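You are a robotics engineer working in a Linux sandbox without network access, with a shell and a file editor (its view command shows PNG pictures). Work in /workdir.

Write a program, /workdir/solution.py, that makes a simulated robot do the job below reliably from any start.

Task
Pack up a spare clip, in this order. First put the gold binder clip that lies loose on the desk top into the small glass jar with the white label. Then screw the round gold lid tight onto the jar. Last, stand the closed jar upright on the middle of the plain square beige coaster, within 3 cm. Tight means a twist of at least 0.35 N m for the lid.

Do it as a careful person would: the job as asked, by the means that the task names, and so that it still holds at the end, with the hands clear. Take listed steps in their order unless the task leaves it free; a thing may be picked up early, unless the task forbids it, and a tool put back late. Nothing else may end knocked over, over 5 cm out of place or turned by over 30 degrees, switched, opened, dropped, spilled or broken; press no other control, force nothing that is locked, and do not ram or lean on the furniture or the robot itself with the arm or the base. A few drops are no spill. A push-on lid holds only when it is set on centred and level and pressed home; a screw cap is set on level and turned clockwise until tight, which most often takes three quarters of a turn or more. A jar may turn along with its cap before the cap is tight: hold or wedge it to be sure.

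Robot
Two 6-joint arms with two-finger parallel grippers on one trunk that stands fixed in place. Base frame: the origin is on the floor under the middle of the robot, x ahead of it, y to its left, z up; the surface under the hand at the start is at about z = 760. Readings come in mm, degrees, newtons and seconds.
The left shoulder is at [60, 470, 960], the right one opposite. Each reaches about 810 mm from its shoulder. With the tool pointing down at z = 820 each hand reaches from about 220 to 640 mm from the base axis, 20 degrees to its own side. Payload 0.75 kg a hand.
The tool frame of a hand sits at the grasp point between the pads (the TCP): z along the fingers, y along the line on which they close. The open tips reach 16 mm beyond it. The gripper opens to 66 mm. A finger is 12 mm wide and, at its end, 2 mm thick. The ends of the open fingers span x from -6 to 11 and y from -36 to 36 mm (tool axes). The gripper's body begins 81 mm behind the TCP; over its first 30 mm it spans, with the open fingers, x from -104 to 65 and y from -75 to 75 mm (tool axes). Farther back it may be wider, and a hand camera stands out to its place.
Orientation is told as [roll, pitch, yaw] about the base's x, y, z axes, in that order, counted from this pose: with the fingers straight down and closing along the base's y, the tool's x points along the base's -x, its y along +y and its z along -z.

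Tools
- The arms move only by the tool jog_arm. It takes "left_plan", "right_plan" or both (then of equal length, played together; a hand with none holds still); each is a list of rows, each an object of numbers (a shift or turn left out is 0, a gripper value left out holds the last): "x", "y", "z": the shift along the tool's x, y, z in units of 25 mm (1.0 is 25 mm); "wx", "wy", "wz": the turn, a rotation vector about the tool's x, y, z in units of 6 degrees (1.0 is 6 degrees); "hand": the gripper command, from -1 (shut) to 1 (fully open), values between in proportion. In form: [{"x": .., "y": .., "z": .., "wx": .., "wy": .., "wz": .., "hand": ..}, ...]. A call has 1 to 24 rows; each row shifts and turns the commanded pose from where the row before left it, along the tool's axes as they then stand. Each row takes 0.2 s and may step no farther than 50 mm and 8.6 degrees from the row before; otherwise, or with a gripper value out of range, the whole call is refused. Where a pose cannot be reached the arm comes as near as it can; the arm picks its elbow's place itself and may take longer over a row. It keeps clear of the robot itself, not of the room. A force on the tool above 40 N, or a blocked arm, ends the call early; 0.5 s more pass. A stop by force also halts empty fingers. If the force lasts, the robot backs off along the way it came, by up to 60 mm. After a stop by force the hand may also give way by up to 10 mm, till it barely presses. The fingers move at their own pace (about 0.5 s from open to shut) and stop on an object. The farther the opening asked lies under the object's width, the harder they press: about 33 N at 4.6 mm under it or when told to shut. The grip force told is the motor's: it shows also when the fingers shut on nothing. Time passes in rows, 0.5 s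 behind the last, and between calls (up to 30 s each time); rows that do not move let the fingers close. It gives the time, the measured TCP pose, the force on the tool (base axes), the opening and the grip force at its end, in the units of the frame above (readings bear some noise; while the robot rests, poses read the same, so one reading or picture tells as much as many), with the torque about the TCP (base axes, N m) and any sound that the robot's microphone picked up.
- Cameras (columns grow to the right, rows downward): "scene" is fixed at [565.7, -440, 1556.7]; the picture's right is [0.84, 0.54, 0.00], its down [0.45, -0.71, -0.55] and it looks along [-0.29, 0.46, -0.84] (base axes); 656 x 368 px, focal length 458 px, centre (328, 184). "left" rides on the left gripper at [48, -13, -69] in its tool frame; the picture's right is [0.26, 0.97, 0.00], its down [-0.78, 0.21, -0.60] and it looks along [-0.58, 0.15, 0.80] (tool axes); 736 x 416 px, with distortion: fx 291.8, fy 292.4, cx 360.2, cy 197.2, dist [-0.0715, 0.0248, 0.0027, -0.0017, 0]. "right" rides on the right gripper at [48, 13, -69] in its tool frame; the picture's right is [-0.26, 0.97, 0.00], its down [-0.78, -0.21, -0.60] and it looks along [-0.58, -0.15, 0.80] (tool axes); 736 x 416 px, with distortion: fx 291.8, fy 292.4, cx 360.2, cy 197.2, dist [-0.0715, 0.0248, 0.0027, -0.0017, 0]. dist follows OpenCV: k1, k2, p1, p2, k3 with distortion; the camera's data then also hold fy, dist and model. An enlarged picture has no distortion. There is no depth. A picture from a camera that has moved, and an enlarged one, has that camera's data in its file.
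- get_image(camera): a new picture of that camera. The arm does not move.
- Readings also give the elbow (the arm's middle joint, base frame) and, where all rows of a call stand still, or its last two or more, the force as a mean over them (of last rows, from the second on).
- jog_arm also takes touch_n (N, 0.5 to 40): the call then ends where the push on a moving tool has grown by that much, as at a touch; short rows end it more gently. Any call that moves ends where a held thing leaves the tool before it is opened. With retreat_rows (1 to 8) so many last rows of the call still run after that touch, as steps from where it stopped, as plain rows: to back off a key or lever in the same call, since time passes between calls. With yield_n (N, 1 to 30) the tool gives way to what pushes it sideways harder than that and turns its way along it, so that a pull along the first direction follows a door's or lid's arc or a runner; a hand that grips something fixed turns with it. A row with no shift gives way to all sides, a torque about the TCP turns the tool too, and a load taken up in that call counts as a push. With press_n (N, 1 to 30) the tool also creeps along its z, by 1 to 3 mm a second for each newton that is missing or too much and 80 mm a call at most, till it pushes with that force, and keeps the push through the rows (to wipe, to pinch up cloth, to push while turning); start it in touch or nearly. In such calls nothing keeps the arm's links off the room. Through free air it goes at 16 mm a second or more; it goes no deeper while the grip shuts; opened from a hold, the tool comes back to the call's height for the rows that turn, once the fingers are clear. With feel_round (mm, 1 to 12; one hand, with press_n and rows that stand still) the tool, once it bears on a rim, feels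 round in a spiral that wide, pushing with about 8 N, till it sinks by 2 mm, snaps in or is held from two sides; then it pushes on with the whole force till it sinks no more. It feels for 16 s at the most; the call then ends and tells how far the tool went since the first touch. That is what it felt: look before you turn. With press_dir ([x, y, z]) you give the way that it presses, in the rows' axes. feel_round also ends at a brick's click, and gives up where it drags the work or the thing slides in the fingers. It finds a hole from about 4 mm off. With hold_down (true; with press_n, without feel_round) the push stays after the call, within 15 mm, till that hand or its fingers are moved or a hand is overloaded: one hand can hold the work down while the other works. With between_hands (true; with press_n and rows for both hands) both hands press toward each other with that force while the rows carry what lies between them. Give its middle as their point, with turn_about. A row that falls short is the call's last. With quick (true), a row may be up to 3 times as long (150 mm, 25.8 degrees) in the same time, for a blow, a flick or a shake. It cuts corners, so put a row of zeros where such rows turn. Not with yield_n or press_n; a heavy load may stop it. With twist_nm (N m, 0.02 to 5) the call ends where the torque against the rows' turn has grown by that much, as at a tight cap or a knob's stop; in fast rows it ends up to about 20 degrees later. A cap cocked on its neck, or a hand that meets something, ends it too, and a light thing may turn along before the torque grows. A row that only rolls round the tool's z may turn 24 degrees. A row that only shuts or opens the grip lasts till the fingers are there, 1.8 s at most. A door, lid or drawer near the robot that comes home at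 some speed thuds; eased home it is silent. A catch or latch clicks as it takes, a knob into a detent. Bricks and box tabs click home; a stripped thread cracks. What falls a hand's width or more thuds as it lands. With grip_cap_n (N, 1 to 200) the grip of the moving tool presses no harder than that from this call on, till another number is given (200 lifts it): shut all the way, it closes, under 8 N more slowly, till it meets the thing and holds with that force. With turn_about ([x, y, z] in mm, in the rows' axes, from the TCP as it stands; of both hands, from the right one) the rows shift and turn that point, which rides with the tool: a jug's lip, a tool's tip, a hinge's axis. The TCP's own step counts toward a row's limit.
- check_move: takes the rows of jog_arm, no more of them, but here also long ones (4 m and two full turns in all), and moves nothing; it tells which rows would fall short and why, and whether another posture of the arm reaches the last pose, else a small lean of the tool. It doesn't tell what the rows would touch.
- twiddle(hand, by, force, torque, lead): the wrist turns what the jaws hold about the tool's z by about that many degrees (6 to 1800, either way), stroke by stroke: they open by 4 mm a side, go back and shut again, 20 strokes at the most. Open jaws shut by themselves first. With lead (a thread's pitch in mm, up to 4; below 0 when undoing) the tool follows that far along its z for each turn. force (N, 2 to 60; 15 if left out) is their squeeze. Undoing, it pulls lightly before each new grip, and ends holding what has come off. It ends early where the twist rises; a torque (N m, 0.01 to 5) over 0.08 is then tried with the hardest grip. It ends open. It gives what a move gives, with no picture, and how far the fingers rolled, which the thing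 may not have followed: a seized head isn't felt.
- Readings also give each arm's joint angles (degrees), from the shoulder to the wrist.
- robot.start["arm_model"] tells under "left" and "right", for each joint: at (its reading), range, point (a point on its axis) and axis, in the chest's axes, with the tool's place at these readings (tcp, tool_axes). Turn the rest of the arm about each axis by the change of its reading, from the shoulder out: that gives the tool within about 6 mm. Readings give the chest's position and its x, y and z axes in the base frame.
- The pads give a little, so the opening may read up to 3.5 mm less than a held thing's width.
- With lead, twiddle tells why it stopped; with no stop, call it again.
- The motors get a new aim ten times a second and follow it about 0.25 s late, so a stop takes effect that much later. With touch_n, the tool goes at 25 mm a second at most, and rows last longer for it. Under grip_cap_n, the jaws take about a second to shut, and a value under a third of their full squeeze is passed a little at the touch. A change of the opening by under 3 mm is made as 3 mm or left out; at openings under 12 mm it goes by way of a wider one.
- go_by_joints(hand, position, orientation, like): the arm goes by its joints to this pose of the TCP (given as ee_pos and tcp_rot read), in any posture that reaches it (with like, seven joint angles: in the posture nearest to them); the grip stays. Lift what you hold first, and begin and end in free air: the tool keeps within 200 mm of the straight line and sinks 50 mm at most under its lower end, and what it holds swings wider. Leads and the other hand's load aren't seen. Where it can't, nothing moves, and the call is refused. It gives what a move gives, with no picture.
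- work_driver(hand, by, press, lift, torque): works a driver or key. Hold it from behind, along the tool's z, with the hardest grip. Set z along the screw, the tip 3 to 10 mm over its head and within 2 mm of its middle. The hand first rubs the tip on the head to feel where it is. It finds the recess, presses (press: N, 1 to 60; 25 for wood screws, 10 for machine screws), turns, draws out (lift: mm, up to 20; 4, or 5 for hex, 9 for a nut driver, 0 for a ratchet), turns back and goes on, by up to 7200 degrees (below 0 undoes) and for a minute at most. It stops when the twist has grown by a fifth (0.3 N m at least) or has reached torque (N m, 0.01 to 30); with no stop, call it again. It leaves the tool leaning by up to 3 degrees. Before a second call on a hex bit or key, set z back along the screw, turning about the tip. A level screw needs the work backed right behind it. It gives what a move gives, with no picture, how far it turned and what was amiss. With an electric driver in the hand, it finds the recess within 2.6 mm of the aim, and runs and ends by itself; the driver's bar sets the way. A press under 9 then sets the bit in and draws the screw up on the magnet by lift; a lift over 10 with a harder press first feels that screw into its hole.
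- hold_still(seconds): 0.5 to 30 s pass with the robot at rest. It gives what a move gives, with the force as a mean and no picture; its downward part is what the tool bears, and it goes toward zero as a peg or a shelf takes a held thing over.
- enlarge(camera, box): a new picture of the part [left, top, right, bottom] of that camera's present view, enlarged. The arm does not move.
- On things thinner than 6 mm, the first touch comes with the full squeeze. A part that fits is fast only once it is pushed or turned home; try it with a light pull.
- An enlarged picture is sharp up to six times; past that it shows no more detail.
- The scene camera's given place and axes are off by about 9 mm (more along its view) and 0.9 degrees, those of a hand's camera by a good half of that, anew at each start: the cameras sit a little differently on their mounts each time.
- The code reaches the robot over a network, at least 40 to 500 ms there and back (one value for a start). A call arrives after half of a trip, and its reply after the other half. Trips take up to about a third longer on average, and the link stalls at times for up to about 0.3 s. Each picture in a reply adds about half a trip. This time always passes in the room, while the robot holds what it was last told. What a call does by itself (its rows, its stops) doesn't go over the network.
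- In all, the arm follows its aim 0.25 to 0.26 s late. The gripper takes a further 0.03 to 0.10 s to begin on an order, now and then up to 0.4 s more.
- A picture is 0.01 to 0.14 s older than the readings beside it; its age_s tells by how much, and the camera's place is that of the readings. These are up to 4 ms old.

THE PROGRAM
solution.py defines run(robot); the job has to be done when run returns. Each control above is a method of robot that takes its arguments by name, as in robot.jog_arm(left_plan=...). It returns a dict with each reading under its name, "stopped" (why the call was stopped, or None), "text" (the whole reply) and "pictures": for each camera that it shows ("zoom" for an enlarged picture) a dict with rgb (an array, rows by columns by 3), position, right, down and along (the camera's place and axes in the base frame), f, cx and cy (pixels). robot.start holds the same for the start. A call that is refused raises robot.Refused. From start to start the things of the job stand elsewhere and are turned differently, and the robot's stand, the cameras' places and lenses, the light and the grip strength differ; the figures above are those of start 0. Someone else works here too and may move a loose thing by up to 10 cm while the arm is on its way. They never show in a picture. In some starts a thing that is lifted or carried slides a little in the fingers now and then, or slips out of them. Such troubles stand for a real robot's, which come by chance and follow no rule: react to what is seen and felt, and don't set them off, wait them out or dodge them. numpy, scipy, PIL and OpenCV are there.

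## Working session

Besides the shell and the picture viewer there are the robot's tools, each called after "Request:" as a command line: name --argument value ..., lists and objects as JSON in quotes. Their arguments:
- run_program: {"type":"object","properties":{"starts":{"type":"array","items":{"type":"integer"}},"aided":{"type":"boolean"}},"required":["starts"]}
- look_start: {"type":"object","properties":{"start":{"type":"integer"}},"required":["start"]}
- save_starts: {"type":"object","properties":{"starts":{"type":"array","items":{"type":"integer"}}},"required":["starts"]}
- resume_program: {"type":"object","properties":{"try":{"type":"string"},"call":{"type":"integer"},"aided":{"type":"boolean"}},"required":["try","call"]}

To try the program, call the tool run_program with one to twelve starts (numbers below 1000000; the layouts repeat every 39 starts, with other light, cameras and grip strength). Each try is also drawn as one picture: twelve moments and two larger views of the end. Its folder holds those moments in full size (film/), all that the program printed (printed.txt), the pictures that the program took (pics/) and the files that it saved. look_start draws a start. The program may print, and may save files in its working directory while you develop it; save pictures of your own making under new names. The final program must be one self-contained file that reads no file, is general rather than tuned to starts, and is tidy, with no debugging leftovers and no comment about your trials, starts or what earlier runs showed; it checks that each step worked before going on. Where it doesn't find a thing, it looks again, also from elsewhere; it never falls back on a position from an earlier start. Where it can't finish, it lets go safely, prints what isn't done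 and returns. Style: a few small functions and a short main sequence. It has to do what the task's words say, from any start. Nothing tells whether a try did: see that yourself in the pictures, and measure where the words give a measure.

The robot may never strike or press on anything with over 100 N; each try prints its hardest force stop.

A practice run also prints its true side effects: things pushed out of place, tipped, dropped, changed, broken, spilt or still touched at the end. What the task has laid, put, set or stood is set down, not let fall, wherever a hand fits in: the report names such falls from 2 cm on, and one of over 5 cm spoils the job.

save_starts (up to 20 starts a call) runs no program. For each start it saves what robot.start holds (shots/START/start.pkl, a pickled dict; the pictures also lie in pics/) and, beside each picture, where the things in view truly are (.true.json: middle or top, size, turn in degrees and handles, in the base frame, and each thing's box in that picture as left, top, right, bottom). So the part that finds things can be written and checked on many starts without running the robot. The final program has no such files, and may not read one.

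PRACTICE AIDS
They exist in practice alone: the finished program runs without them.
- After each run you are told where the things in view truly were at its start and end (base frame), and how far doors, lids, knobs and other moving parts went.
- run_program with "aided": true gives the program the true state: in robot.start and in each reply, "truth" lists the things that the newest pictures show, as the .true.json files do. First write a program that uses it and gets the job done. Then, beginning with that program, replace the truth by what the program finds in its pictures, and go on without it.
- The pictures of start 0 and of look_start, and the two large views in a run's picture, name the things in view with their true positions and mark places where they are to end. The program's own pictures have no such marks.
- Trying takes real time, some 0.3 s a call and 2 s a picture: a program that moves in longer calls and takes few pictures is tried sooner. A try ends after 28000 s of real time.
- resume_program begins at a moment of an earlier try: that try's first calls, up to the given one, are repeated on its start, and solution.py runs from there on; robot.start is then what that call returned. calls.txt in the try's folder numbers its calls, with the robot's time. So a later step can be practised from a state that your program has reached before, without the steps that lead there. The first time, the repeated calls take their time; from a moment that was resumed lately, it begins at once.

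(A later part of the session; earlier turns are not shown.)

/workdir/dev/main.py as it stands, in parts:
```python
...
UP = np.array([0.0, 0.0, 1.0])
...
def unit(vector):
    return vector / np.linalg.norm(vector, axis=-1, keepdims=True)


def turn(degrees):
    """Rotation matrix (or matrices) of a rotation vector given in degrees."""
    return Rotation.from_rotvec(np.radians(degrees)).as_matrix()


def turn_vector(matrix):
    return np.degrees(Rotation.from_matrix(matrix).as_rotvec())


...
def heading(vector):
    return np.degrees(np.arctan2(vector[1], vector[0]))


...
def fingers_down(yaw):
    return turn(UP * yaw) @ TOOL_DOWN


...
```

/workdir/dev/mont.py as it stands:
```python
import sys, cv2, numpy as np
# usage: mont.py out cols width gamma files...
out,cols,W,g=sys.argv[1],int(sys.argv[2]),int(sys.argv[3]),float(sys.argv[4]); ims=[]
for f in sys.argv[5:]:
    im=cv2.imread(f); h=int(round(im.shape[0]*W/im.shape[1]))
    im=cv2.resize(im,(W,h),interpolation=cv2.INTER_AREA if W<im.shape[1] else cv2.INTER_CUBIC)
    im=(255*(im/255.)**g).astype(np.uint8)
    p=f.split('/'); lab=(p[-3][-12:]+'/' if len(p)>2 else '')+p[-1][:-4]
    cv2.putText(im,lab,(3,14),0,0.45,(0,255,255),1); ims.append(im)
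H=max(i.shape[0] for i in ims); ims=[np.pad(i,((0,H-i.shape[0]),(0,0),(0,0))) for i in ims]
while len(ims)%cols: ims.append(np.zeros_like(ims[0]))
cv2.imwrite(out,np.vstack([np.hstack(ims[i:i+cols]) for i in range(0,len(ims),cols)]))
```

```bash
cd /workdir; grep -v '^ *#' runs/013_start23/trace.txt | cut -c1-150 | sed -n 1,125p | grep -v '^ *scan'
```

```text
> prepare 
 > calibrate L
  TRUE binder clip [335, 112, 768] -149 0
  TRUE clip jar [390, 32, 804] -60 0
  TRUE chipboard blank [408, -199, 762] 25 0
  TRUE lid [470, 140, 767] -90 0
 mount [0.2 3.3 3. ]
 > calibrate R
 mount [ 4.1  1.7 -1.9]
> put_clip_in_jar 
 > locate  clip
  > survey  240
  leads clip ([343.6  89.5 768. ] [318.4 117.1 768. ] [344.9  91.  768. ] [345.6  90.4 768. ])
  leads lid ([450.4 142.1 771. ])
  leads jar ([393.6  17.5 833.5] [373.4  35.1 833.5] [397.9  14.  833.5])
  leads closed jar ([385.4  56.1 848.5])
  leads coaster ([ 391.7 -191.3  764. ] [ 418.3 -223.6  764. ] [ 420.  -231.3  764. ] [564.4 118.1 764. ])
 < locate [348.6  96.5 768. ]
 > make_room  {L:610} {clip:100 lid:70 coaster:95}
  > locate  coaster
  < locate [ 399.7 -192.1  764. ]
  > locate  jar
  < locate [393.6  22.5 833.5]
  > carry_jar  L [350. -25. 760.]
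   > locate  jar L
   < locate [394.6  22.5 833.5]
   > sight_ring L [394.6  22.5 833.5] R[ -2.   -3.7 -56.5]
    > measure_ring L [394.6  22.5 833.5] 24 0.55
     fit_ring v37 -> ([390.1  24.8 834.7] n[-1.8  1.2] 0.88)
    < measure_ring [387.7  26.4 833.8]
    lean R[1.2 1.8 0. ]
    TRUE clip jar [331, 29, 804] -60 0
    TRUE clip jar [321, 28, 804] -59 0
    > measure_ring L [387.7  26.4 833.8] 8 0.55
     fit_ring v40 -> ([373.9  30.1 836.4] n[-4.4  0.6] 0.00)
     !!! TROUBLE measure_ring the jar is not where it was
> clear_hands  <class '__main__.Refused'>
 > put_back L
  > release L
 > release L
 > put_back R
  > release R
 > release R
> put_clip_in_jar 
 > make_room  {L:610} {clip:100 lid:70 coaster:95}
  > carry_jar  L [350. -25. 760.]
   > locate  jar L
   < locate [320.6  23.5 833.5]
   > sight_ring L [320.6  23.5 833.5] R[ -2.1  -3.6 -59.7]
    > measure_ring L [320.6  23.5 833.5] 24 0.55
     fit_ring v50 -> ([318.   21.3 834.1] n[0.1 0.5] 0.86)
    < measure_ring [318.1  22.  833.9]
    lean R[1.6 1.7 0. ]
    > measure_ring L [318.1  22.  833.9] 8 0.55
     fit_ring v52 -> ([317.8  21.6 833.4] n[-0.6  0.3] 0.82)
    < measure_ring [317.3  21.8 833.2]
    lean R[1.9 2.3 0. ]
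   < sight_ring [317.3  21.8 833.2]
   > take L [317.3  21.8 837.2] R[ -2.1  -3.6 -59.7] (38 50)
    TRUE clip jar [322, 28, 804] -59 0
   TRUE clip jar [322, 27, 824] -59 1
   TRUE clip jar [355, -21, 835] -60 1
   TRUE clip jar [356, -20, 831] -60 0
   TRUE clip jar [354, -19, 810] -59 0
   TRUE clip jar [355, -20, 804] -59 0
   > release L
    TRUE clip jar [354, -20, 804] -59 0
 > locate  jar L
 < locate [350.  -25.  833.5]
 > sight_ring L [350.  -25.  833.5] R[ -2.1  -3.6 -59.6]
  > measure_ring L [350.  -25.  833.5] 24 0.55
   fit_ring v68 -> ([350.2 -25.7 833.6] n[0.  0.3] 0.84)
  < measure_ring [350.3 -25.3 833.5]
  lean R[2.1 2.3 0. ]
  > measure_ring L [350.3 -25.3 833.5] 8 0.55
   fit_ring v70 -> ([350.6 -25.9 833.3] n[-0.2 -0.3] 0.83)
  < measure_ring [350.4 -26.2 833.3]
  lean R[1.9 2.5 0. ]
 < sight_ring [350.4 -26.2 833.3]
 > locate  clip L
 < locate [339.6 104.5 768. ]
 > pick_clip L [339.6 104.5 768. ] [350.4 -26.2 833.3]
  fit_solid v76 -> ([336.1 101.  757.9] R[  0.    0.  -60.3] 0.88)
  fit_solid v76 -> ([335.6 101.9 761.6] R[  0.    0.  119.2] 0.89)
  fit_solid v76 -> ([335.6 101.9 761.6] R[  0.    0.  119.2] 0.89)
  fit_solid v76 -> ([335.6 101.9 761.6] R[  0.    0.  119.2] 0.89)
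  fit_solid v76 -> ([336.1 101.  757.9] R[  0.    0.  -60.3] 0.88)
  fit_solid v76 -> ([336.1 101.  757.9] R[  0.    0.  -60.3] 0.88)
```

```bash
cd /workdir; grep -v '^ *scan' runs/013_start23/trace.txt | grep -v fit_solid.v76| cut -c1-170 | awk '/> pick_clip/{f=1} f' | head -90
```

```text
 > pick_clip L [339.6 104.5 768. ] [350.4 -26.2 833.3]
  #74 97.40 l 3  [334.2 113.4 924.2] [  0.7  -3.4 -52.4] [-7.9 12.1 -1.1] [0.08, 0.16, 0.0] w 66.0 0.0
  #75 98.60 l 3  [333.9 111.4 894.9] [  0.8  -3.  -52.4] [ 1.9 -1.3  5.7] [0.31, 0.22, 0.0] w 66.0 0.1
  fit_clip v76 -> ([335.6 101.9 761.6] R[  0.    0.  119.2] 0.89)
  #77 101.90 l 1 {hand:0.33} [333.3 111.6 893.4] [  0.9  -2.8 -52.3] [-0.2  2.6  4.5] [0.11, 0.23, 0.04] w 43.9 0.0
  #78 103.10 l 3  [335.6 108.3 919.7] [  0.9  -3.  -52.6] [ 0.  -0.1 -8.3] [-0.18, -0.28, -0.08] w 43.9 0.0
  #79 104.20 l 3  [332.5 106.8 923.6] [  1.4  -7.4 -61. ] [  9.8 -13.1  -0.9] [0.23, 0.17, 0.03] w 43.9 0.0
  #80 105.40 l 3  [332.8 105.3 898.2] [  1.5  -6.8 -61. ] [ 2.4 -1.5  6.4] [0.26, 0.29, 0.02] w 43.9 0.0
  #81 106.80 l 4  [332.9 105.1 832.4] [  1.5  -6.8 -61.1] [ 0.9 -1.2  5.6] [0.24, 0.27, 0.05] w 43.9 0.1
  fit_solid v82 -> ([335.7 100.5 760.8] R[ -0.   -0.  119.2] 0.89)
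  #83 108.50 l 3  [332.8 104.9 798.7] [  1.4  -6.3 -61. ] [ 0.7 -0.3  5.2] [0.26, 0.28, 0.02] w 43.9 0.0
  #84 109.50 l 2  [334.3 102.5 801.7] [  1.4  -6.4 -61. ] [-1.7  3.5 -7.1] [-0.27, -0.17, 0.0] w 43.9 0.0
  fit_solid v85 -> ([335.8  99.9 760.6] R[ -0.  -0. 119.] 0.89)
  > take L [335.8  99.9 764.9] R[ -1.9  -3.8 -60.9] (21.00 28.00)
   #86 110.90 l 2  [335.9 100.8 792.2] [  1.6  -6.3 -60.8] [-7.1 10.8  3.3] [0.06, 0.19, 0.04] w 43.9 0.0
   #87 112.10 l 3  [335.7  99.2 777.9] [  1.5  -6.5 -60.8] [ 1.2 -1.9  5.9] [0.34, 0.18, -0.07] w 43.9 0.0
   #88 113.10 l 1 {hand:-1.00} [335.1  99.2 777.7] [  1.6  -6.4 -61.1] [ 0.7 -0.3  4.8] [0.03, 0.13, 0.1] w 23.9 25.3
  #89 114.50 l 4  [334.8  97.5 793.9] [  1.6  -6.2 -61. ] [ 0.9 -0.2 -8.7] [-0.3, -0.13, 0.04] w 23.9 25.8
  TRUE binder clip [334, 110, 784] -149 0
  > sight_held L .. [ 1.4  0.8 17. ] R[  5.6  -0.6 179.9] (2 2 1 2 2 3)
   TRUE binder clip [334, 111, 784] -149 0
   fit_solid v90 -> ([335.5  97.9 776.3] R[  0.6  -3.6 120.6] 0.91)
  < sight_held ([ 0.7  0.4 17.1] R[  8.2   3.1 178.4])
 < pick_clip ([ 0.7  0.4 17.1] R[  8.2   3.1 178.4])
 > bring_over_jar L [350.4 -26.2 833.3] .. [ 0.7  0.4 17.1] R[  8.2   3.1 178.4]
  #91 116.80 l 6  [335.4  96.5 896.4] [  1.6  -6.6 -61. ] [ 0.1  0.3 -9.1] [-0.19, -0.27, -0.03] w 23.9 25.3
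  TRUE binder clip [335, 109, 887] -149 0
  #92 118.90 l 7  [352.4 -30.6 893.5] [  1.7  -6.2 -61. ] [-12.9  23.9  -2.5] [-0.36, -0.08, -0.03] w 23.9 26.5
  TRUE binder clip [353, -17, 884] -150 0
  #93 119.90 l 2  [352.2 -30.7 887.9] [  1.7  -6.2 -61.1] [ 13.5 -24.3   0.4] [0.29, 0.21, 0.04] w 23.9 26.1
  TRUE binder clip [352, -17, 878] -150 0
  > sight_held L .. [ 0.7  0.4 17.1] R[  8.2   3.1 178.4] (2 2 1 0 0 0)
   fit_solid v94 -> ([352.3 -29.4 871.5] R[  0.6  -3.8 120.5] 0.87)
  < sight_held ([ 1.6  0.4 16.1] R[  8.2   3.1 178.4])
  fit_ring v95 -> ([350.9 -26.2 833.6] n[0. 0.] 0.59)
  #96 121.90 l 3  [354.  -31.9 874.6] [  1.7  -6.2 -61.1] [ 0.4 -2.2  4. ] [0.29, 0.02, 0.03] w 23.9 26.1
  TRUE binder clip [354, -18, 865] -150 0
  #97 123.00 l 2  [352.8 -28.3 865.3] [  1.5  -5.6 -61.1] [ 13.2 -24.3  -2.4] [0.08, 0.04, 0.01] w 23.9 26.1
  TRUE binder clip [353, -15, 856] -150 1
  #98 124.20 l 2  [353.6 -28.9 870.7] [  1.6  -5.7 -61.1] [  7.3 -12.5  -4.4] [0.18, 0.06, 0.0] w 23.9 26.3
  TRUE binder clip [353, -16, 861] -150 1
  #99 125.20 l 2  [353.6 -29.3 874.3] [  1.5  -6.  -61.1] [ 15.4 -25.2  -1.1] [0.33, 0.13, -0.04] w 23.9 25.6
  TRUE binder clip [353, -16, 865] -150 1
  > sight_held L .. [ 1.6  0.4 16.1] R[  8.2   3.1 178.4] (2 2 1 0 0 0)
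   fit_solid v100 -> ([354.3 -29.  856.6] R[  0.8  -3.7 120.5] 0.91)
  < sight_held ([ 0.5  0.4 17.5] R[  8.2   3.1 178.4])
  fit_ring v101 -> ([351.  -26.2 833.6] n[0. 0.] 0.53)
  #102 127.00 l 2  [352.4 -29.  868. ] [  1.6  -6.3 -60.5] [ 15.6 -24.4  -0.2] [0.26, 0.27, 0.01] w 23.9 26.0
  TRUE binder clip [352, -16, 858] -149 0
 < bring_over_jar ([ 0.5  0.4 17.5] [351.  -26.2 833.6])
 #103 128.00 l 1 {hand:0.09} [352.1 -29.  867.6] [  1.8  -6.5 -60.5] [ 14.7 -24.6  -1. ] [0.23, 0.27, 0.0] w 35.9 0.0
 TRUE binder clip [352, -16, 853] -146 48
 #104 129.20 l 3  [351.9 -29.7 909. ] [  1.7  -6.8 -60.4] [-0.7  0.2 -8.2] [-0.26, -0.23, 0.01] w 35.9 0.0
 #105 130.30 l 1 {hand:1.00} [352.3 -30.2 910.8] [  1.8  -6.9 -60.7] [ 2.5 -5.1 -5.7] [-0.19, 0.03, 0.02] w 66.0 0.0
 > clip_shows_in_jar L [351.  -26.2 833.6]
  #106 134.50 l 18  [368.2  -5.3 901.6] [-1.2 16.3 29.9] [ 15.5 -20.2  -1.4] [0.3, 0.06, -0.1] w 66.0 0.1
  #107 135.70 l 3  [369.2  -5.5 869.6] [-2.9 16.  29.8] [ 18.4 -23.2  -1.9] [0.33, 0.1, -0.09] w 66.0 0.1
  fit_ring v108 -> ([351.3 -27.4 831.2] n[-3.8 -5.7] 0.94)
 < clip_shows_in_jar False
 !!! TROUBLE put_clip_in_jar the clip does not show in the jar
> clear_hands  <class '__main__.Refused'>
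 > put_back L
  > release L
   #109 136.90 l 1 {hand:1.00} [369.1  -5.4 869.8] [-3.  16.  29.8] [ 15.9 -21.6  -2.2] [0.21, 0.02, -0.05] w 66.0 0.1
   #110 138.50 l 5  [382.3   1.4 926.6] [-3.7 16.  29.8] [-3.7  3.  -8. ] [-0.31, -0.19, 0.1] w 66.0 0.0
 > release L
  #111 139.30 l 1 {hand:1.00} [382.5   1.4 927.1] [-3.8 16.  29.8] [-2.6  2.3 -6.2] [-0.29, -0.16, 0.05] w 66.0 0.1
 #112 143.10 l 16  [261.6 341.2 991.4] [-3.6 -3.2  0. ] [ 9.1 -7.6  2. ] [-0.25, -0.2, 0.07] w 66.0 0.2
 > put_back R
  > release R
   #113 143.90 r 1 {hand:1.00} [ 260.3 -340.3  987.1] [ 0.9 -0.9  0.2] [ 1.4 -0.1 -0.9] [-0.03, 0.02, 0.04] w 66.0 0.1
 > release R
  #114 144.70 r 1 {hand:1.00} [ 260.3 -340.3  987.1] [ 0.9 -0.9  0.2] [1.2 0.1 0.2] [0.01, 0.01, 0.0] w 66.0 0.0
> put_clip_in_jar 
 > make_room  {L:610} {clip:100 lid:70 coaster:95}
 > locate  jar L
  #115 148.30 l 15  [330.8  14.9 988.3] [  1.7  -3.3 -59.3] [-11.2  20.   -6.8] [-0.34, -0.07, 0.01] w 66.0 0.1
 < locate [350.  -25.  833.5]
 > sight_ring L [350.  -25.  833.5] R[ -2.1  -3.6 -59.6]
  #117 150.10 l 5  [332.7   7.1 916.5] [  1.2  -7.  -59.9] [  8.2 -14.    1.6] [0.33, 0.1, -0.03] w 66.0 0.0
  > measure_ring L [350.  -25.  833.5] 24 0.55
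   fit_ring v118 -> ([349.8 -25.5 833.9] n[ 0.8 -0.9] 0.75)
  < measure_ring [350.9 -26.8 834.6]
  lean R[ 1.   1.6 -0. ]
  #119 151.80 l 3  [338.3  -6.6 886. ] [  1.1  -5.9 -59.8] [-9.8 17.8 -0.4] [0.33, 0.1, -0.01] w 66.0 0.0
  > measure_ring L [350.9 -26.8 834.6] 8 0.55
   fit_ring v120 -> ([350.9 -26.8 834.5] n[0.7 0. ] 0.71)
  < measure_ring [351.5 -26.8 834.7]
  lean R[1.  0.9 0. ]
 < sight_ring [351.5 -26.8 834.7]
```

```bash
cd /workdir; P=runs/013_start23/v; grep -n "TRUE binder" runs/013_start23/trace.txt | tail -12; ls $P/*.png | tr '\n' ' ' | sed 's#runs/013_start23/v/##g'; python dev/mont.py view/a.png 2 736 0.8 $P/101.png $P/108.png $P/118.png $P/120.png
```

```text
445:   TRUE binder clip [354, -16, 885] -141 1
448:   TRUE binder clip [317, 66, 888] -141 1
451:   TRUE binder clip [316, 66, 881] -141 1
454:   TRUE binder clip [316, 68, 862] -141 1
457:   TRUE binder clip [314, 65, 856] -141 1
460:   TRUE binder clip [314, 64, 856] -141 1
462:   TRUE binder clip [315, 66, 860] -141 0
465:   TRUE binder clip [316, 67, 856] -141 0
469:    TRUE binder clip [315, 66, 851] -135 36
558:   TRUE binder clip [315, 66, 851] -135 37
560:   TRUE binder clip [314, 65, 852] -135 35
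572:   TRUE binder clip [315, 66, 851] -135 36
003.png 005.png 007.png 010.png 012.png 014.png 017.png 018.png 021.png 022.png 024.png 025.png 027.png 030.png 033.png 035.png 037.png 040.png 048.png 050.png 052.png 066.png 068.png 070.png 073.png 076.png 082.png 085.png 090.png 094.png 095.png 100.png 101.png 108.png 116.png 118.png 120.png 123.png 126.png 131.png 138.png 140.png 142.png 145.png 148.png 149.png 152.png 153.png 155.png 156.png 158.png 162.png 169.png 171.png 182.png 185.png 187.png 189.png 191.png 193.png 210.png 212.png 215.png 218.png 220.png 221.png 224.png 225.png 227.png 228.png 231.png 234.png 241.png 243.png 
```

View /workdir/view/a.png

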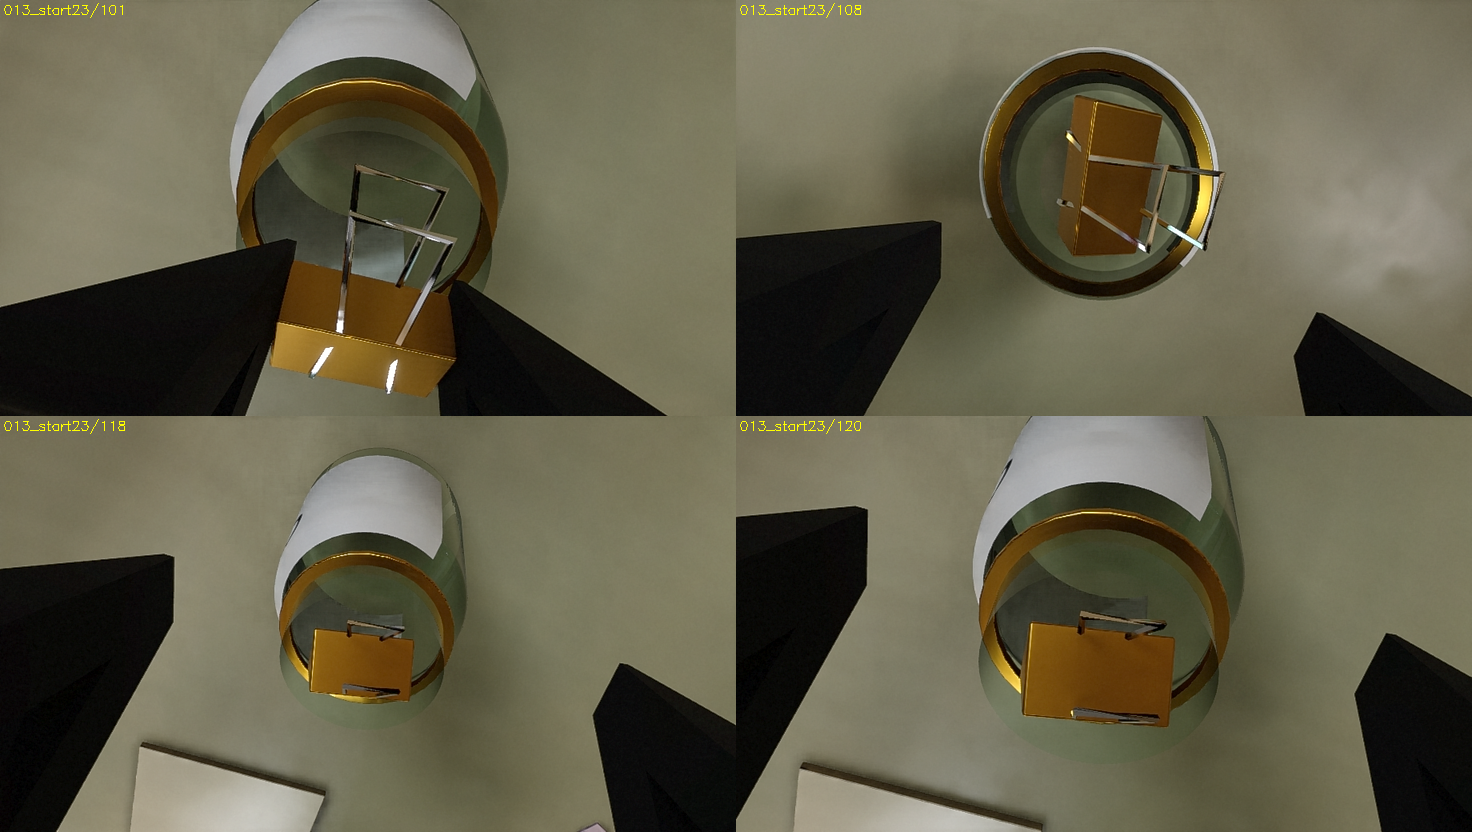

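```bash
cd /workdir
cat > dev/ik.py <<'EOF'
import sys; sys.path.insert(0,'/workdir/dev')
import pickle
from main import *
np.set_printoptions(suppress=True,linewidth=200,precision=0)
st=pickle.load(open('/workdir/shots/0/start.pkl','rb'))
def fk(side,q):
    m=st['arm_model'][side]; R=np.eye(3); o=np.array(st['chest position'])
    for j in range(7):
        a=unit(np.array(m['axis'][j])); p=np.array(m['point'][j]); piv=o+R@p
        R=R@turn(a*(q[j]-m['at'][j])); o=piv-R@p
    return o+R@np.array(m['tcp']), R@np.array(m['tool_axes']).T
def ik(side,p,R,q0):
    def f(x):
        P,A=fk(side,np.insert(x,2,0)); return np.r_[P-p,turn_vector(A@R.T)*3]
    r=least_squares(f,np.delete(q0,2)); return np.insert(r.x,2,0),np.abs(r.fun).max()
def path(side,poses):
    q=np.array(st[side+'_joint angles']); P,A=fk(side,q); Q=[]
    for p,R in poses:
        for t in np.linspace(0,1,9)[1:]:
            q,e=ik(side,P+(p-P)*t,turn(turn_vector(R@A.T)*t)@A,q); Q.append(q)
        P,A=p,R
    return q,e,np.min(Q,0),np.max(Q,0)
if __name__=='__main__':
    print(st['arm_model']['left']['range'],st['arm_model']['right']['range'],fk('left',st['left_joint angles']))
    sh=np.array([60,470,960.])
    for jar in([350,40],[300,-40],[450,60],[350,130],[500,100]):
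        p=np.array(jar+[850.]); o=heading(p-sh)
        for rel in(-90,-120,-140,90,120):
            A=fingers_down(o+rel)@turn([0,50,0])
            print(jar,rel,A[:,2].round(1)*10,path('left',[(p+UP*60,fingers_down(o+rel/2)),(p-16*A[:,2],A)]))
    for clip in([260,60],[350,0],[450,50],[500,150]):
        p=np.array(clip+[765.]); o=heading(p-sh)
        for rel in(-90,-45,0,20,45,90):
            A=fingers_down(o+rel)@turn([0,-35,0])
            print(clip,rel,A[:,2].round(1)*10,path('left',[(p+UP*150,fingers_down(o+rel)),(p-16*A[:,2],A)]))
EOF
python dev/ik.py | sed 's/array//g; s/np.float64//g; s/e-[0-9]*/e-/' | cut -c1-190
```

```text
[[-175.0, 175.0], [-104.0, 70.0], [0.0, 0.0], [2.0, 178.0], [-175.0, 175.0], [-105.0, 126.0], [-175.0, 175.0]] [[-175.0, 175.0], [-104.0, 70.0], [0.0, 0.0], [2.0, 178.0], [-175.0, 175.0], [-
       [nan, nan, nan],
       [nan, nan, nan]]))/workdir/dev/main.py:49: RuntimeWarning: invalid value encountered in divide
  return vector / np.linalg.norm(vector, axis=-1, keepdims=True)
numpy/linalg/_linalg.py:2431: RuntimeWarning: invalid value encountered in det
  r = _umath_linalg.det(a, signature=signature)
Traceback (most recent call last):
  File "/workdir/dev/ik.py", line 30, in <module>
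    print(jar,rel,A[:,2].round(1)*10,path('left',[(p+UP*60,fingers_down(o+rel/2)),(p-16*A[:,2],A)]))
                                     ~~~~^^^^^^^^^^^^^^^^^^^^^^^^^^^^^^^^^^^^^^^^^^^^^^^^^^^^^^^^^^
  File "/workdir/dev/ik.py", line 20, in path
    q,e=ik(side,P+(p-P)*t,turn(turn_vector(R@A.T)*t)@A,q); Q.append(q)
                               ~~~~~~~~~~~^^^^^^^
  File "/workdir/dev/main.py", line 58, in turn_vector
    return np.degrees(Rotation.from_matrix(matrix).as_rotvec())
                      ~~~~~~~~~~~~~~~~~~~~^^^^^^^^
  File "scipy/spatial/transform/_rotation.pyx", line 1159, in scipy.spatial.transform._rotation.Rotation.from_matrix
numpy.linalg.LinAlgError: SVD did not converge
```

```bash
cd /workdir; sed -i 's/    for j in range(7):/    for j in (0,1,3,4,5,6):/' dev/ik.py; sed -i "s/    print(st\['arm_model'\].*/    print(fk('left',st['left_joint angles']))/" dev/ik.py; python dev/ik.py | sed 's/array//g; s/np.float64//g; s/\.[0-9]*e-[0-9]*/e-/; s/  */ /g; s/\.,/,/g' | cut -c1-150
```

```text
(([ 319, 153, 1026.]), ([[-1, 0, -0.],
 [ 0, 1, 0.],
 [ 0, 0, -1.]]))
[350, 40] -90 [ 6. 4. -6.] (([ 74, 50, 0, 63, -47, 88, -61.]), (1e-), ([ 52, 13, 0, 59, -47, 79, -61.]), ([74, 50, 0, 82, 0, 88, 39.]))
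[350, 40] -120 [ 8. 1. -6.] (([ 74, 35, 0, 92, -61, 59, -65.]), (4e-), ([ 52, 13, 0, 65, -61, 59, -69.]), ([74, 36, 0, 92, 0, 85, 37.]))
[350, 40] -140 [ 7. -2. -6.] (([ 71, 28, 0, 107, -76, 40, -65.]), (4e-), ([ 52, 13, 0, 65, -76, 40, -80.]), ([ 71, 36, 0, 107, -0, 86, 36.]))
[350, 40] 90 [-6. -4. -6.] (([38, 50, 0, 63, 47, 88, 61.]), (2e-), ([38, 13, 0, 59, 0, 79, 45.]), ([56, 50, 0, 82, 47, 88, 61.]))
[350, 40] 120 [-3. -7. -6.] (([38, 35, 0, 92, 61, 59, 65.]), (9e-), ([38, 13, 0, 65, 0, 59, 52.]), ([56, 36, 0, 92, 61, 85, 69.]))
[300, -40] -90 [ 7. 3. -6.] (([ 81, 62, 0, 39, -48, 95, -71.]), (1e-), ([ 53, 14, 0, 30, -48, 84, -71.]), ([81, 62, 0, 81, 0, 99, 39.]))
[300, -40] -120 [ 8. -1. -6.] (([ 81, 42, 0, 79, -58, 61, -72.]), (4e-), ([ 53, 14, 0, 43, -58, 61, -74.]), ([81, 48, 0, 81, 0, 89, 37.]))
[300, -40] -140 [ 7. -3. -6.] (([ 78, 34, 0, 95, -71, 41, -74.]), (1e-), ([ 53, 14, 0, 43, -71, 41, -84.]), ([78, 48, 0, 95, 0, 89, 36.]))
[300, -40] 90 [-7. -3. -6.] (([48, 62, 0, 39, 48, 95, 71.]), (1e-), ([48, 14, 0, 30, 0, 84, 45.]), ([65, 62, 0, 81, 48, 99, 71.]))
[300, -40] 120 [-4. -6. -6.] (([48, 42, 0, 79, 58, 61, 72.]), (2e-), ([48, 14, 0, 43, 0, 61, 52.]), ([65, 48, 0, 81, 58, 89, 74.]))
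[450, 60] -90 [ 6. 5. -6.] (([ 63, 63, 0, 37, -48, 95, -72.]), (2e-), ([ 46, 14, 0, 28, -48, 84, -72.]), ([ 63, 63, 0, 80, 0, 100, 39.]))
[450, 60] -120 [ 7. 2. -6.] (([ 63, 42, 0, 78, -58, 61, -73.]), (1e-), ([ 46, 14, 0, 41, -58, 61, -75.]), ([63, 49, 0, 80, -0, 90, 37.]))
[450, 60] -140 [ 8. -1. -6.] (([ 60, 34, 0, 94, -70, 41, -74.]), (1e-), ([ 46, 14, 0, 41, -70, 41, -85.]), ([60, 49, 0, 94, -0, 90, 35.]))
[450, 60] 90 [-6. -5. -6.] (([30, 63, 0, 37, 48, 95, 71.]), (2e-), ([30, 14, 0, 28, 0, 84, 45.]), ([ 50, 63, 0, 80, 48, 100, 71.]))
[450, 60] 120 [-2. -7. -6.] (([30, 42, 0, 78, 58, 61, 73.]), (1e-), ([30, 14, 0, 41, 0, 61, 52.]), ([50, 49, 0, 80, 58, 90, 75.]))
[350, 130] -90 [ 6. 5. -6.] (([ 70, 38, 0, 87, -47, 81, -51.]), (7e-), ([ 50, 12, 0, 84, -47, 69, -51.]), ([70, 38, 0, 89, 0, 85, 39.]))
[350, 130] -120 [ 8. 1. -6.] (([ 71, 26, 0, 110, -64, 57, -55.]), (2e-), ([ 50, 12, 0, 84, -64, 57, -62.]), ([ 71, 26, 0, 110, 0, 85, 37.]))
[350, 130] -140 [ 8. -1. -6.] (([ 68, 19, 0, 123, -83, 41, -53.]), (6e-), ([ 50, 12, 0, 84, -83, 41, -74.]), ([ 68, 22, 0, 123, -0, 85, 36.]))
[350, 130] 90 [-6. -5. -6.] (([29, 38, 0, 87, 47, 81, 51.]), (1e-), ([29, 11, 0, 84, 0, 69, 45.]), ([51, 38, 0, 89, 47, 85, 51.]))
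[350, 130] 120 [-3. -7. -6.] (([ 28, 26, 0, 111, 64, 57, 55.]), (1e-), ([28, 11, 0, 84, 0, 57, 52.]), ([ 51, 26, 0, 111, 64, 85, 62.]))
[500, 100] -90 [ 5. 6. -6.] (([ 56, 85, 0, -6, -51, 110, -89.]), (3e-), ([ 40, 14, 0, -6, -51, 85, -89.]), ([ 56, 85, 0, 80, 0, 110, 38.]))
[500, 100] -120 [ 7. 3. -6.] (([ 56, 44, 0, 75, -58, 62, -74.]), (4e-), ([ 40, 14, 0, 34, -58, 62, -76.]), ([56, 53, 0, 80, -0, 93, 36.]))
[500, 100] -140 [ 8. -0. -6.] (([ 53, 35, 0, 92, -69, 41, -76.]), (1e-), ([ 40, 14, 0, 34, -69, 41, -86.]), ([53, 53, 0, 92, -0, 93, 35.]))
[500, 100] 90 [-5. -6. -6.] (([24, 67, 0, 29, 48, 98, 75.]), (1e-), ([24, 14, 0, 11, 0, 85, 45.]), ([ 49, 72, 0, 80, 48, 107, 75.]))
[500, 100] 120 [-1. -8. -6.] (([24, 44, 0, 75, 58, 62, 74.]), (2e-), ([24, 14, 0, 34, 0, 62, 51.]), ([49, 53, 0, 80, 58, 93, 76.]))
[260, 60] -90 [-5. -3. -8.] (([ 49, 43, 0, 89, 38, 65, -127.]), (4e-), ([ 49, 11, 0, 84, -0, 63, -127.]), ([64, 43, 0, 91, 38, 85, 33.]))
[260, 60] -45 [-2. -5. -8.] (([ 51, 31, 0, 114, 65, 33, -114.]), (9e-), ([ 51, 11, 0, 84, -0, 33, -114.]), ([ 64, 31, 0, 114, 65, 85, 39.]))
[260, 60] 0 [ 3. -5. -8.] (([ 64, 26, 0, 125, 0, -6, -0.]), (4e-), ([53, 11, 0, 84, -0, -6, -0.]), ([ 64, 26, 0, 125, 0, 85, 44.]))
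[260, 60] 20 [ 4. -4. -8.] (([ 71, 27, 0, 122, -95, 15, 118.]), (2e-), ([ 53, 11, 0, 84, -95, 15, 20.]), ([ 71, 27, 0, 122, 0, 85, 118.]))
[260, 60] 45 [ 5. -2. -8.] (([ 77, 31, 0, 114, -65, 33, 114.]), (1e-), ([ 53, 11, 0, 84, -65, 33, 45.]), ([ 77, 31, 0, 114, 0, 85, 114.]))
[260, 60] 90 [ 5. 3. -8.] (([ 79, 43, 0, 89, -38, 65, 127.]), (3e-), ([ 52, 11, 0, 84, -38, 63, 56.]), ([ 79, 43, 0, 91, 0, 85, 127.]))
[350, 0] -90 [-5. -3. -8.] (([ 46, 60, 0, 53, 35, 78, -113.]), (1e-), ([ 46, 14, 0, 49, -0, 77, -113.]), ([58, 60, 0, 81, 35, 87, 33.]))
[350, 0] -45 [-1. -6. -8.] (([ 48, 43, 0, 88, 50, 38, -93.]), (3e-), ([ 48, 14, 0, 49, -0, 38, -93.]), ([58, 45, 0, 88, 50, 87, 39.]))
[350, 0] 0 [ 3. -5. -8.] (([ 58, 37, 0, 101, -0, 7, -0.]), (1e-), ([52, 14, 0, 49, -0, 7, -0.]), ([ 58, 45, 0, 101, 0, 87, 45.]))
[350, 0] 20 [ 4. -4. -8.] (([ 64, 38, 0, 99, -53, 18, 73.]), (1e-), ([ 52, 14, 0, 49, -53, 18, 20.]), ([64, 45, 0, 99, 0, 87, 73.]))
[350, 0] 45 [ 6. -1. -8.] (([ 69, 43, 0, 88, -50, 38, 93.]), (2e-), ([ 52, 14, 0, 49, -50, 38, 45.]), ([69, 45, 0, 88, 0, 87, 93.]))
[350, 0] 90 [ 5. 3. -8.] (([ 71, 60, 0, 53, -35, 78, 113.]), (3e-), ([ 52, 14, 0, 49, -35, 77, 56.]), ([ 71, 60, 0, 81, 0, 87, 113.]))
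[450, 50] -90 [-4. -4. -8.] (([ 35, 66, 0, 40, 34, 83, -109.]), (3e-), ([ 35, 15, 0, 34, -0, 82, -109.]), ([50, 66, 0, 80, 34, 93, 33.]))
[450, 50] -45 [-0. -6. -8.] (([ 37, 46, 0, 82, 47, 40, -89.]), (1e-), ([ 37, 15, 0, 34, -0, 40, -89.]), ([50, 52, 0, 82, 47, 94, 39.]))
[450, 50] 0 [ 4. -4. -8.] (([47, 40, 0, 95, -0, 10, -0.]), (1e-), ([47, 15, 0, 34, -0, 10, -0.]), ([50, 52, 0, 95, 0, 94, 44.]))
[450, 50] 20 [ 5. -3. -8.] (([ 52, 41, 0, 93, -46, 20, 65.]), (3e-), ([ 47, 15, 0, 34, -46, 20, 20.]), ([52, 52, 0, 93, 0, 94, 65.]))
[450, 50] 45 [ 6. -0. -8.] (([ 57, 46, 0, 82, -47, 40, 88.]), (4e-), ([ 47, 15, 0, 34, -47, 40, 45.]), ([57, 52, 0, 82, 0, 94, 88.]))
[450, 50] 90 [ 4. 4. -8.] (([ 59, 66, 0, 40, -34, 83, 109.]), (5e-), ([ 47, 15, 0, 34, -34, 82, 55.]), ([ 59, 66, 0, 80, 0, 93, 109.]))
[500, 150] -90 [-3. -5. -8.] (([ 23, 58, 0, 57, 35, 77, -115.]), (3e-), ([ 23, 14, 0, 53, -0, 75, -115.]), ([48, 58, 0, 81, 35, 86, 33.]))
[500, 150] -45 [ 1. -6. -8.] (([ 25, 42, 0, 91, 51, 38, -95.]), (4e-), ([ 25, 14, 0, 53, -0, 38, -95.]), ([48, 42, 0, 91, 51, 86, 38.]))
[500, 150] 0 [ 5. -3. -8.] (([ 36, 36, 0, 103, -0, 6, -0.]), (1e-), ([36, 13, 0, 53, -0, 6, -0.]), ([ 48, 42, 0, 103, 0, 86, 44.]))
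[500, 150] 20 [ 6. -2. -8.] (([ 42, 37, 0, 101, -56, 17, 76.]), (3e-), ([ 36, 13, 0, 53, -56, 17, 20.]), ([ 48, 42, 0, 101, 0, 86, 76.]))
[500, 150] 45 [ 6. 1. -8.] (([ 47, 42, 0, 91, -51, 38, 95.]), (3e-), ([ 36, 13, 0, 53, -51, 38, 45.]), ([48, 42, 0, 91, 0, 86, 95.]))
[500, 150] 90 [ 3. 5. -8.] (([ 49, 58, 0, 57, -35, 77, 115.]), (5e-), ([ 36, 13, 0, 53, -35, 75, 55.]), ([ 49, 58, 0, 82, 0, 86, 115.]))
```

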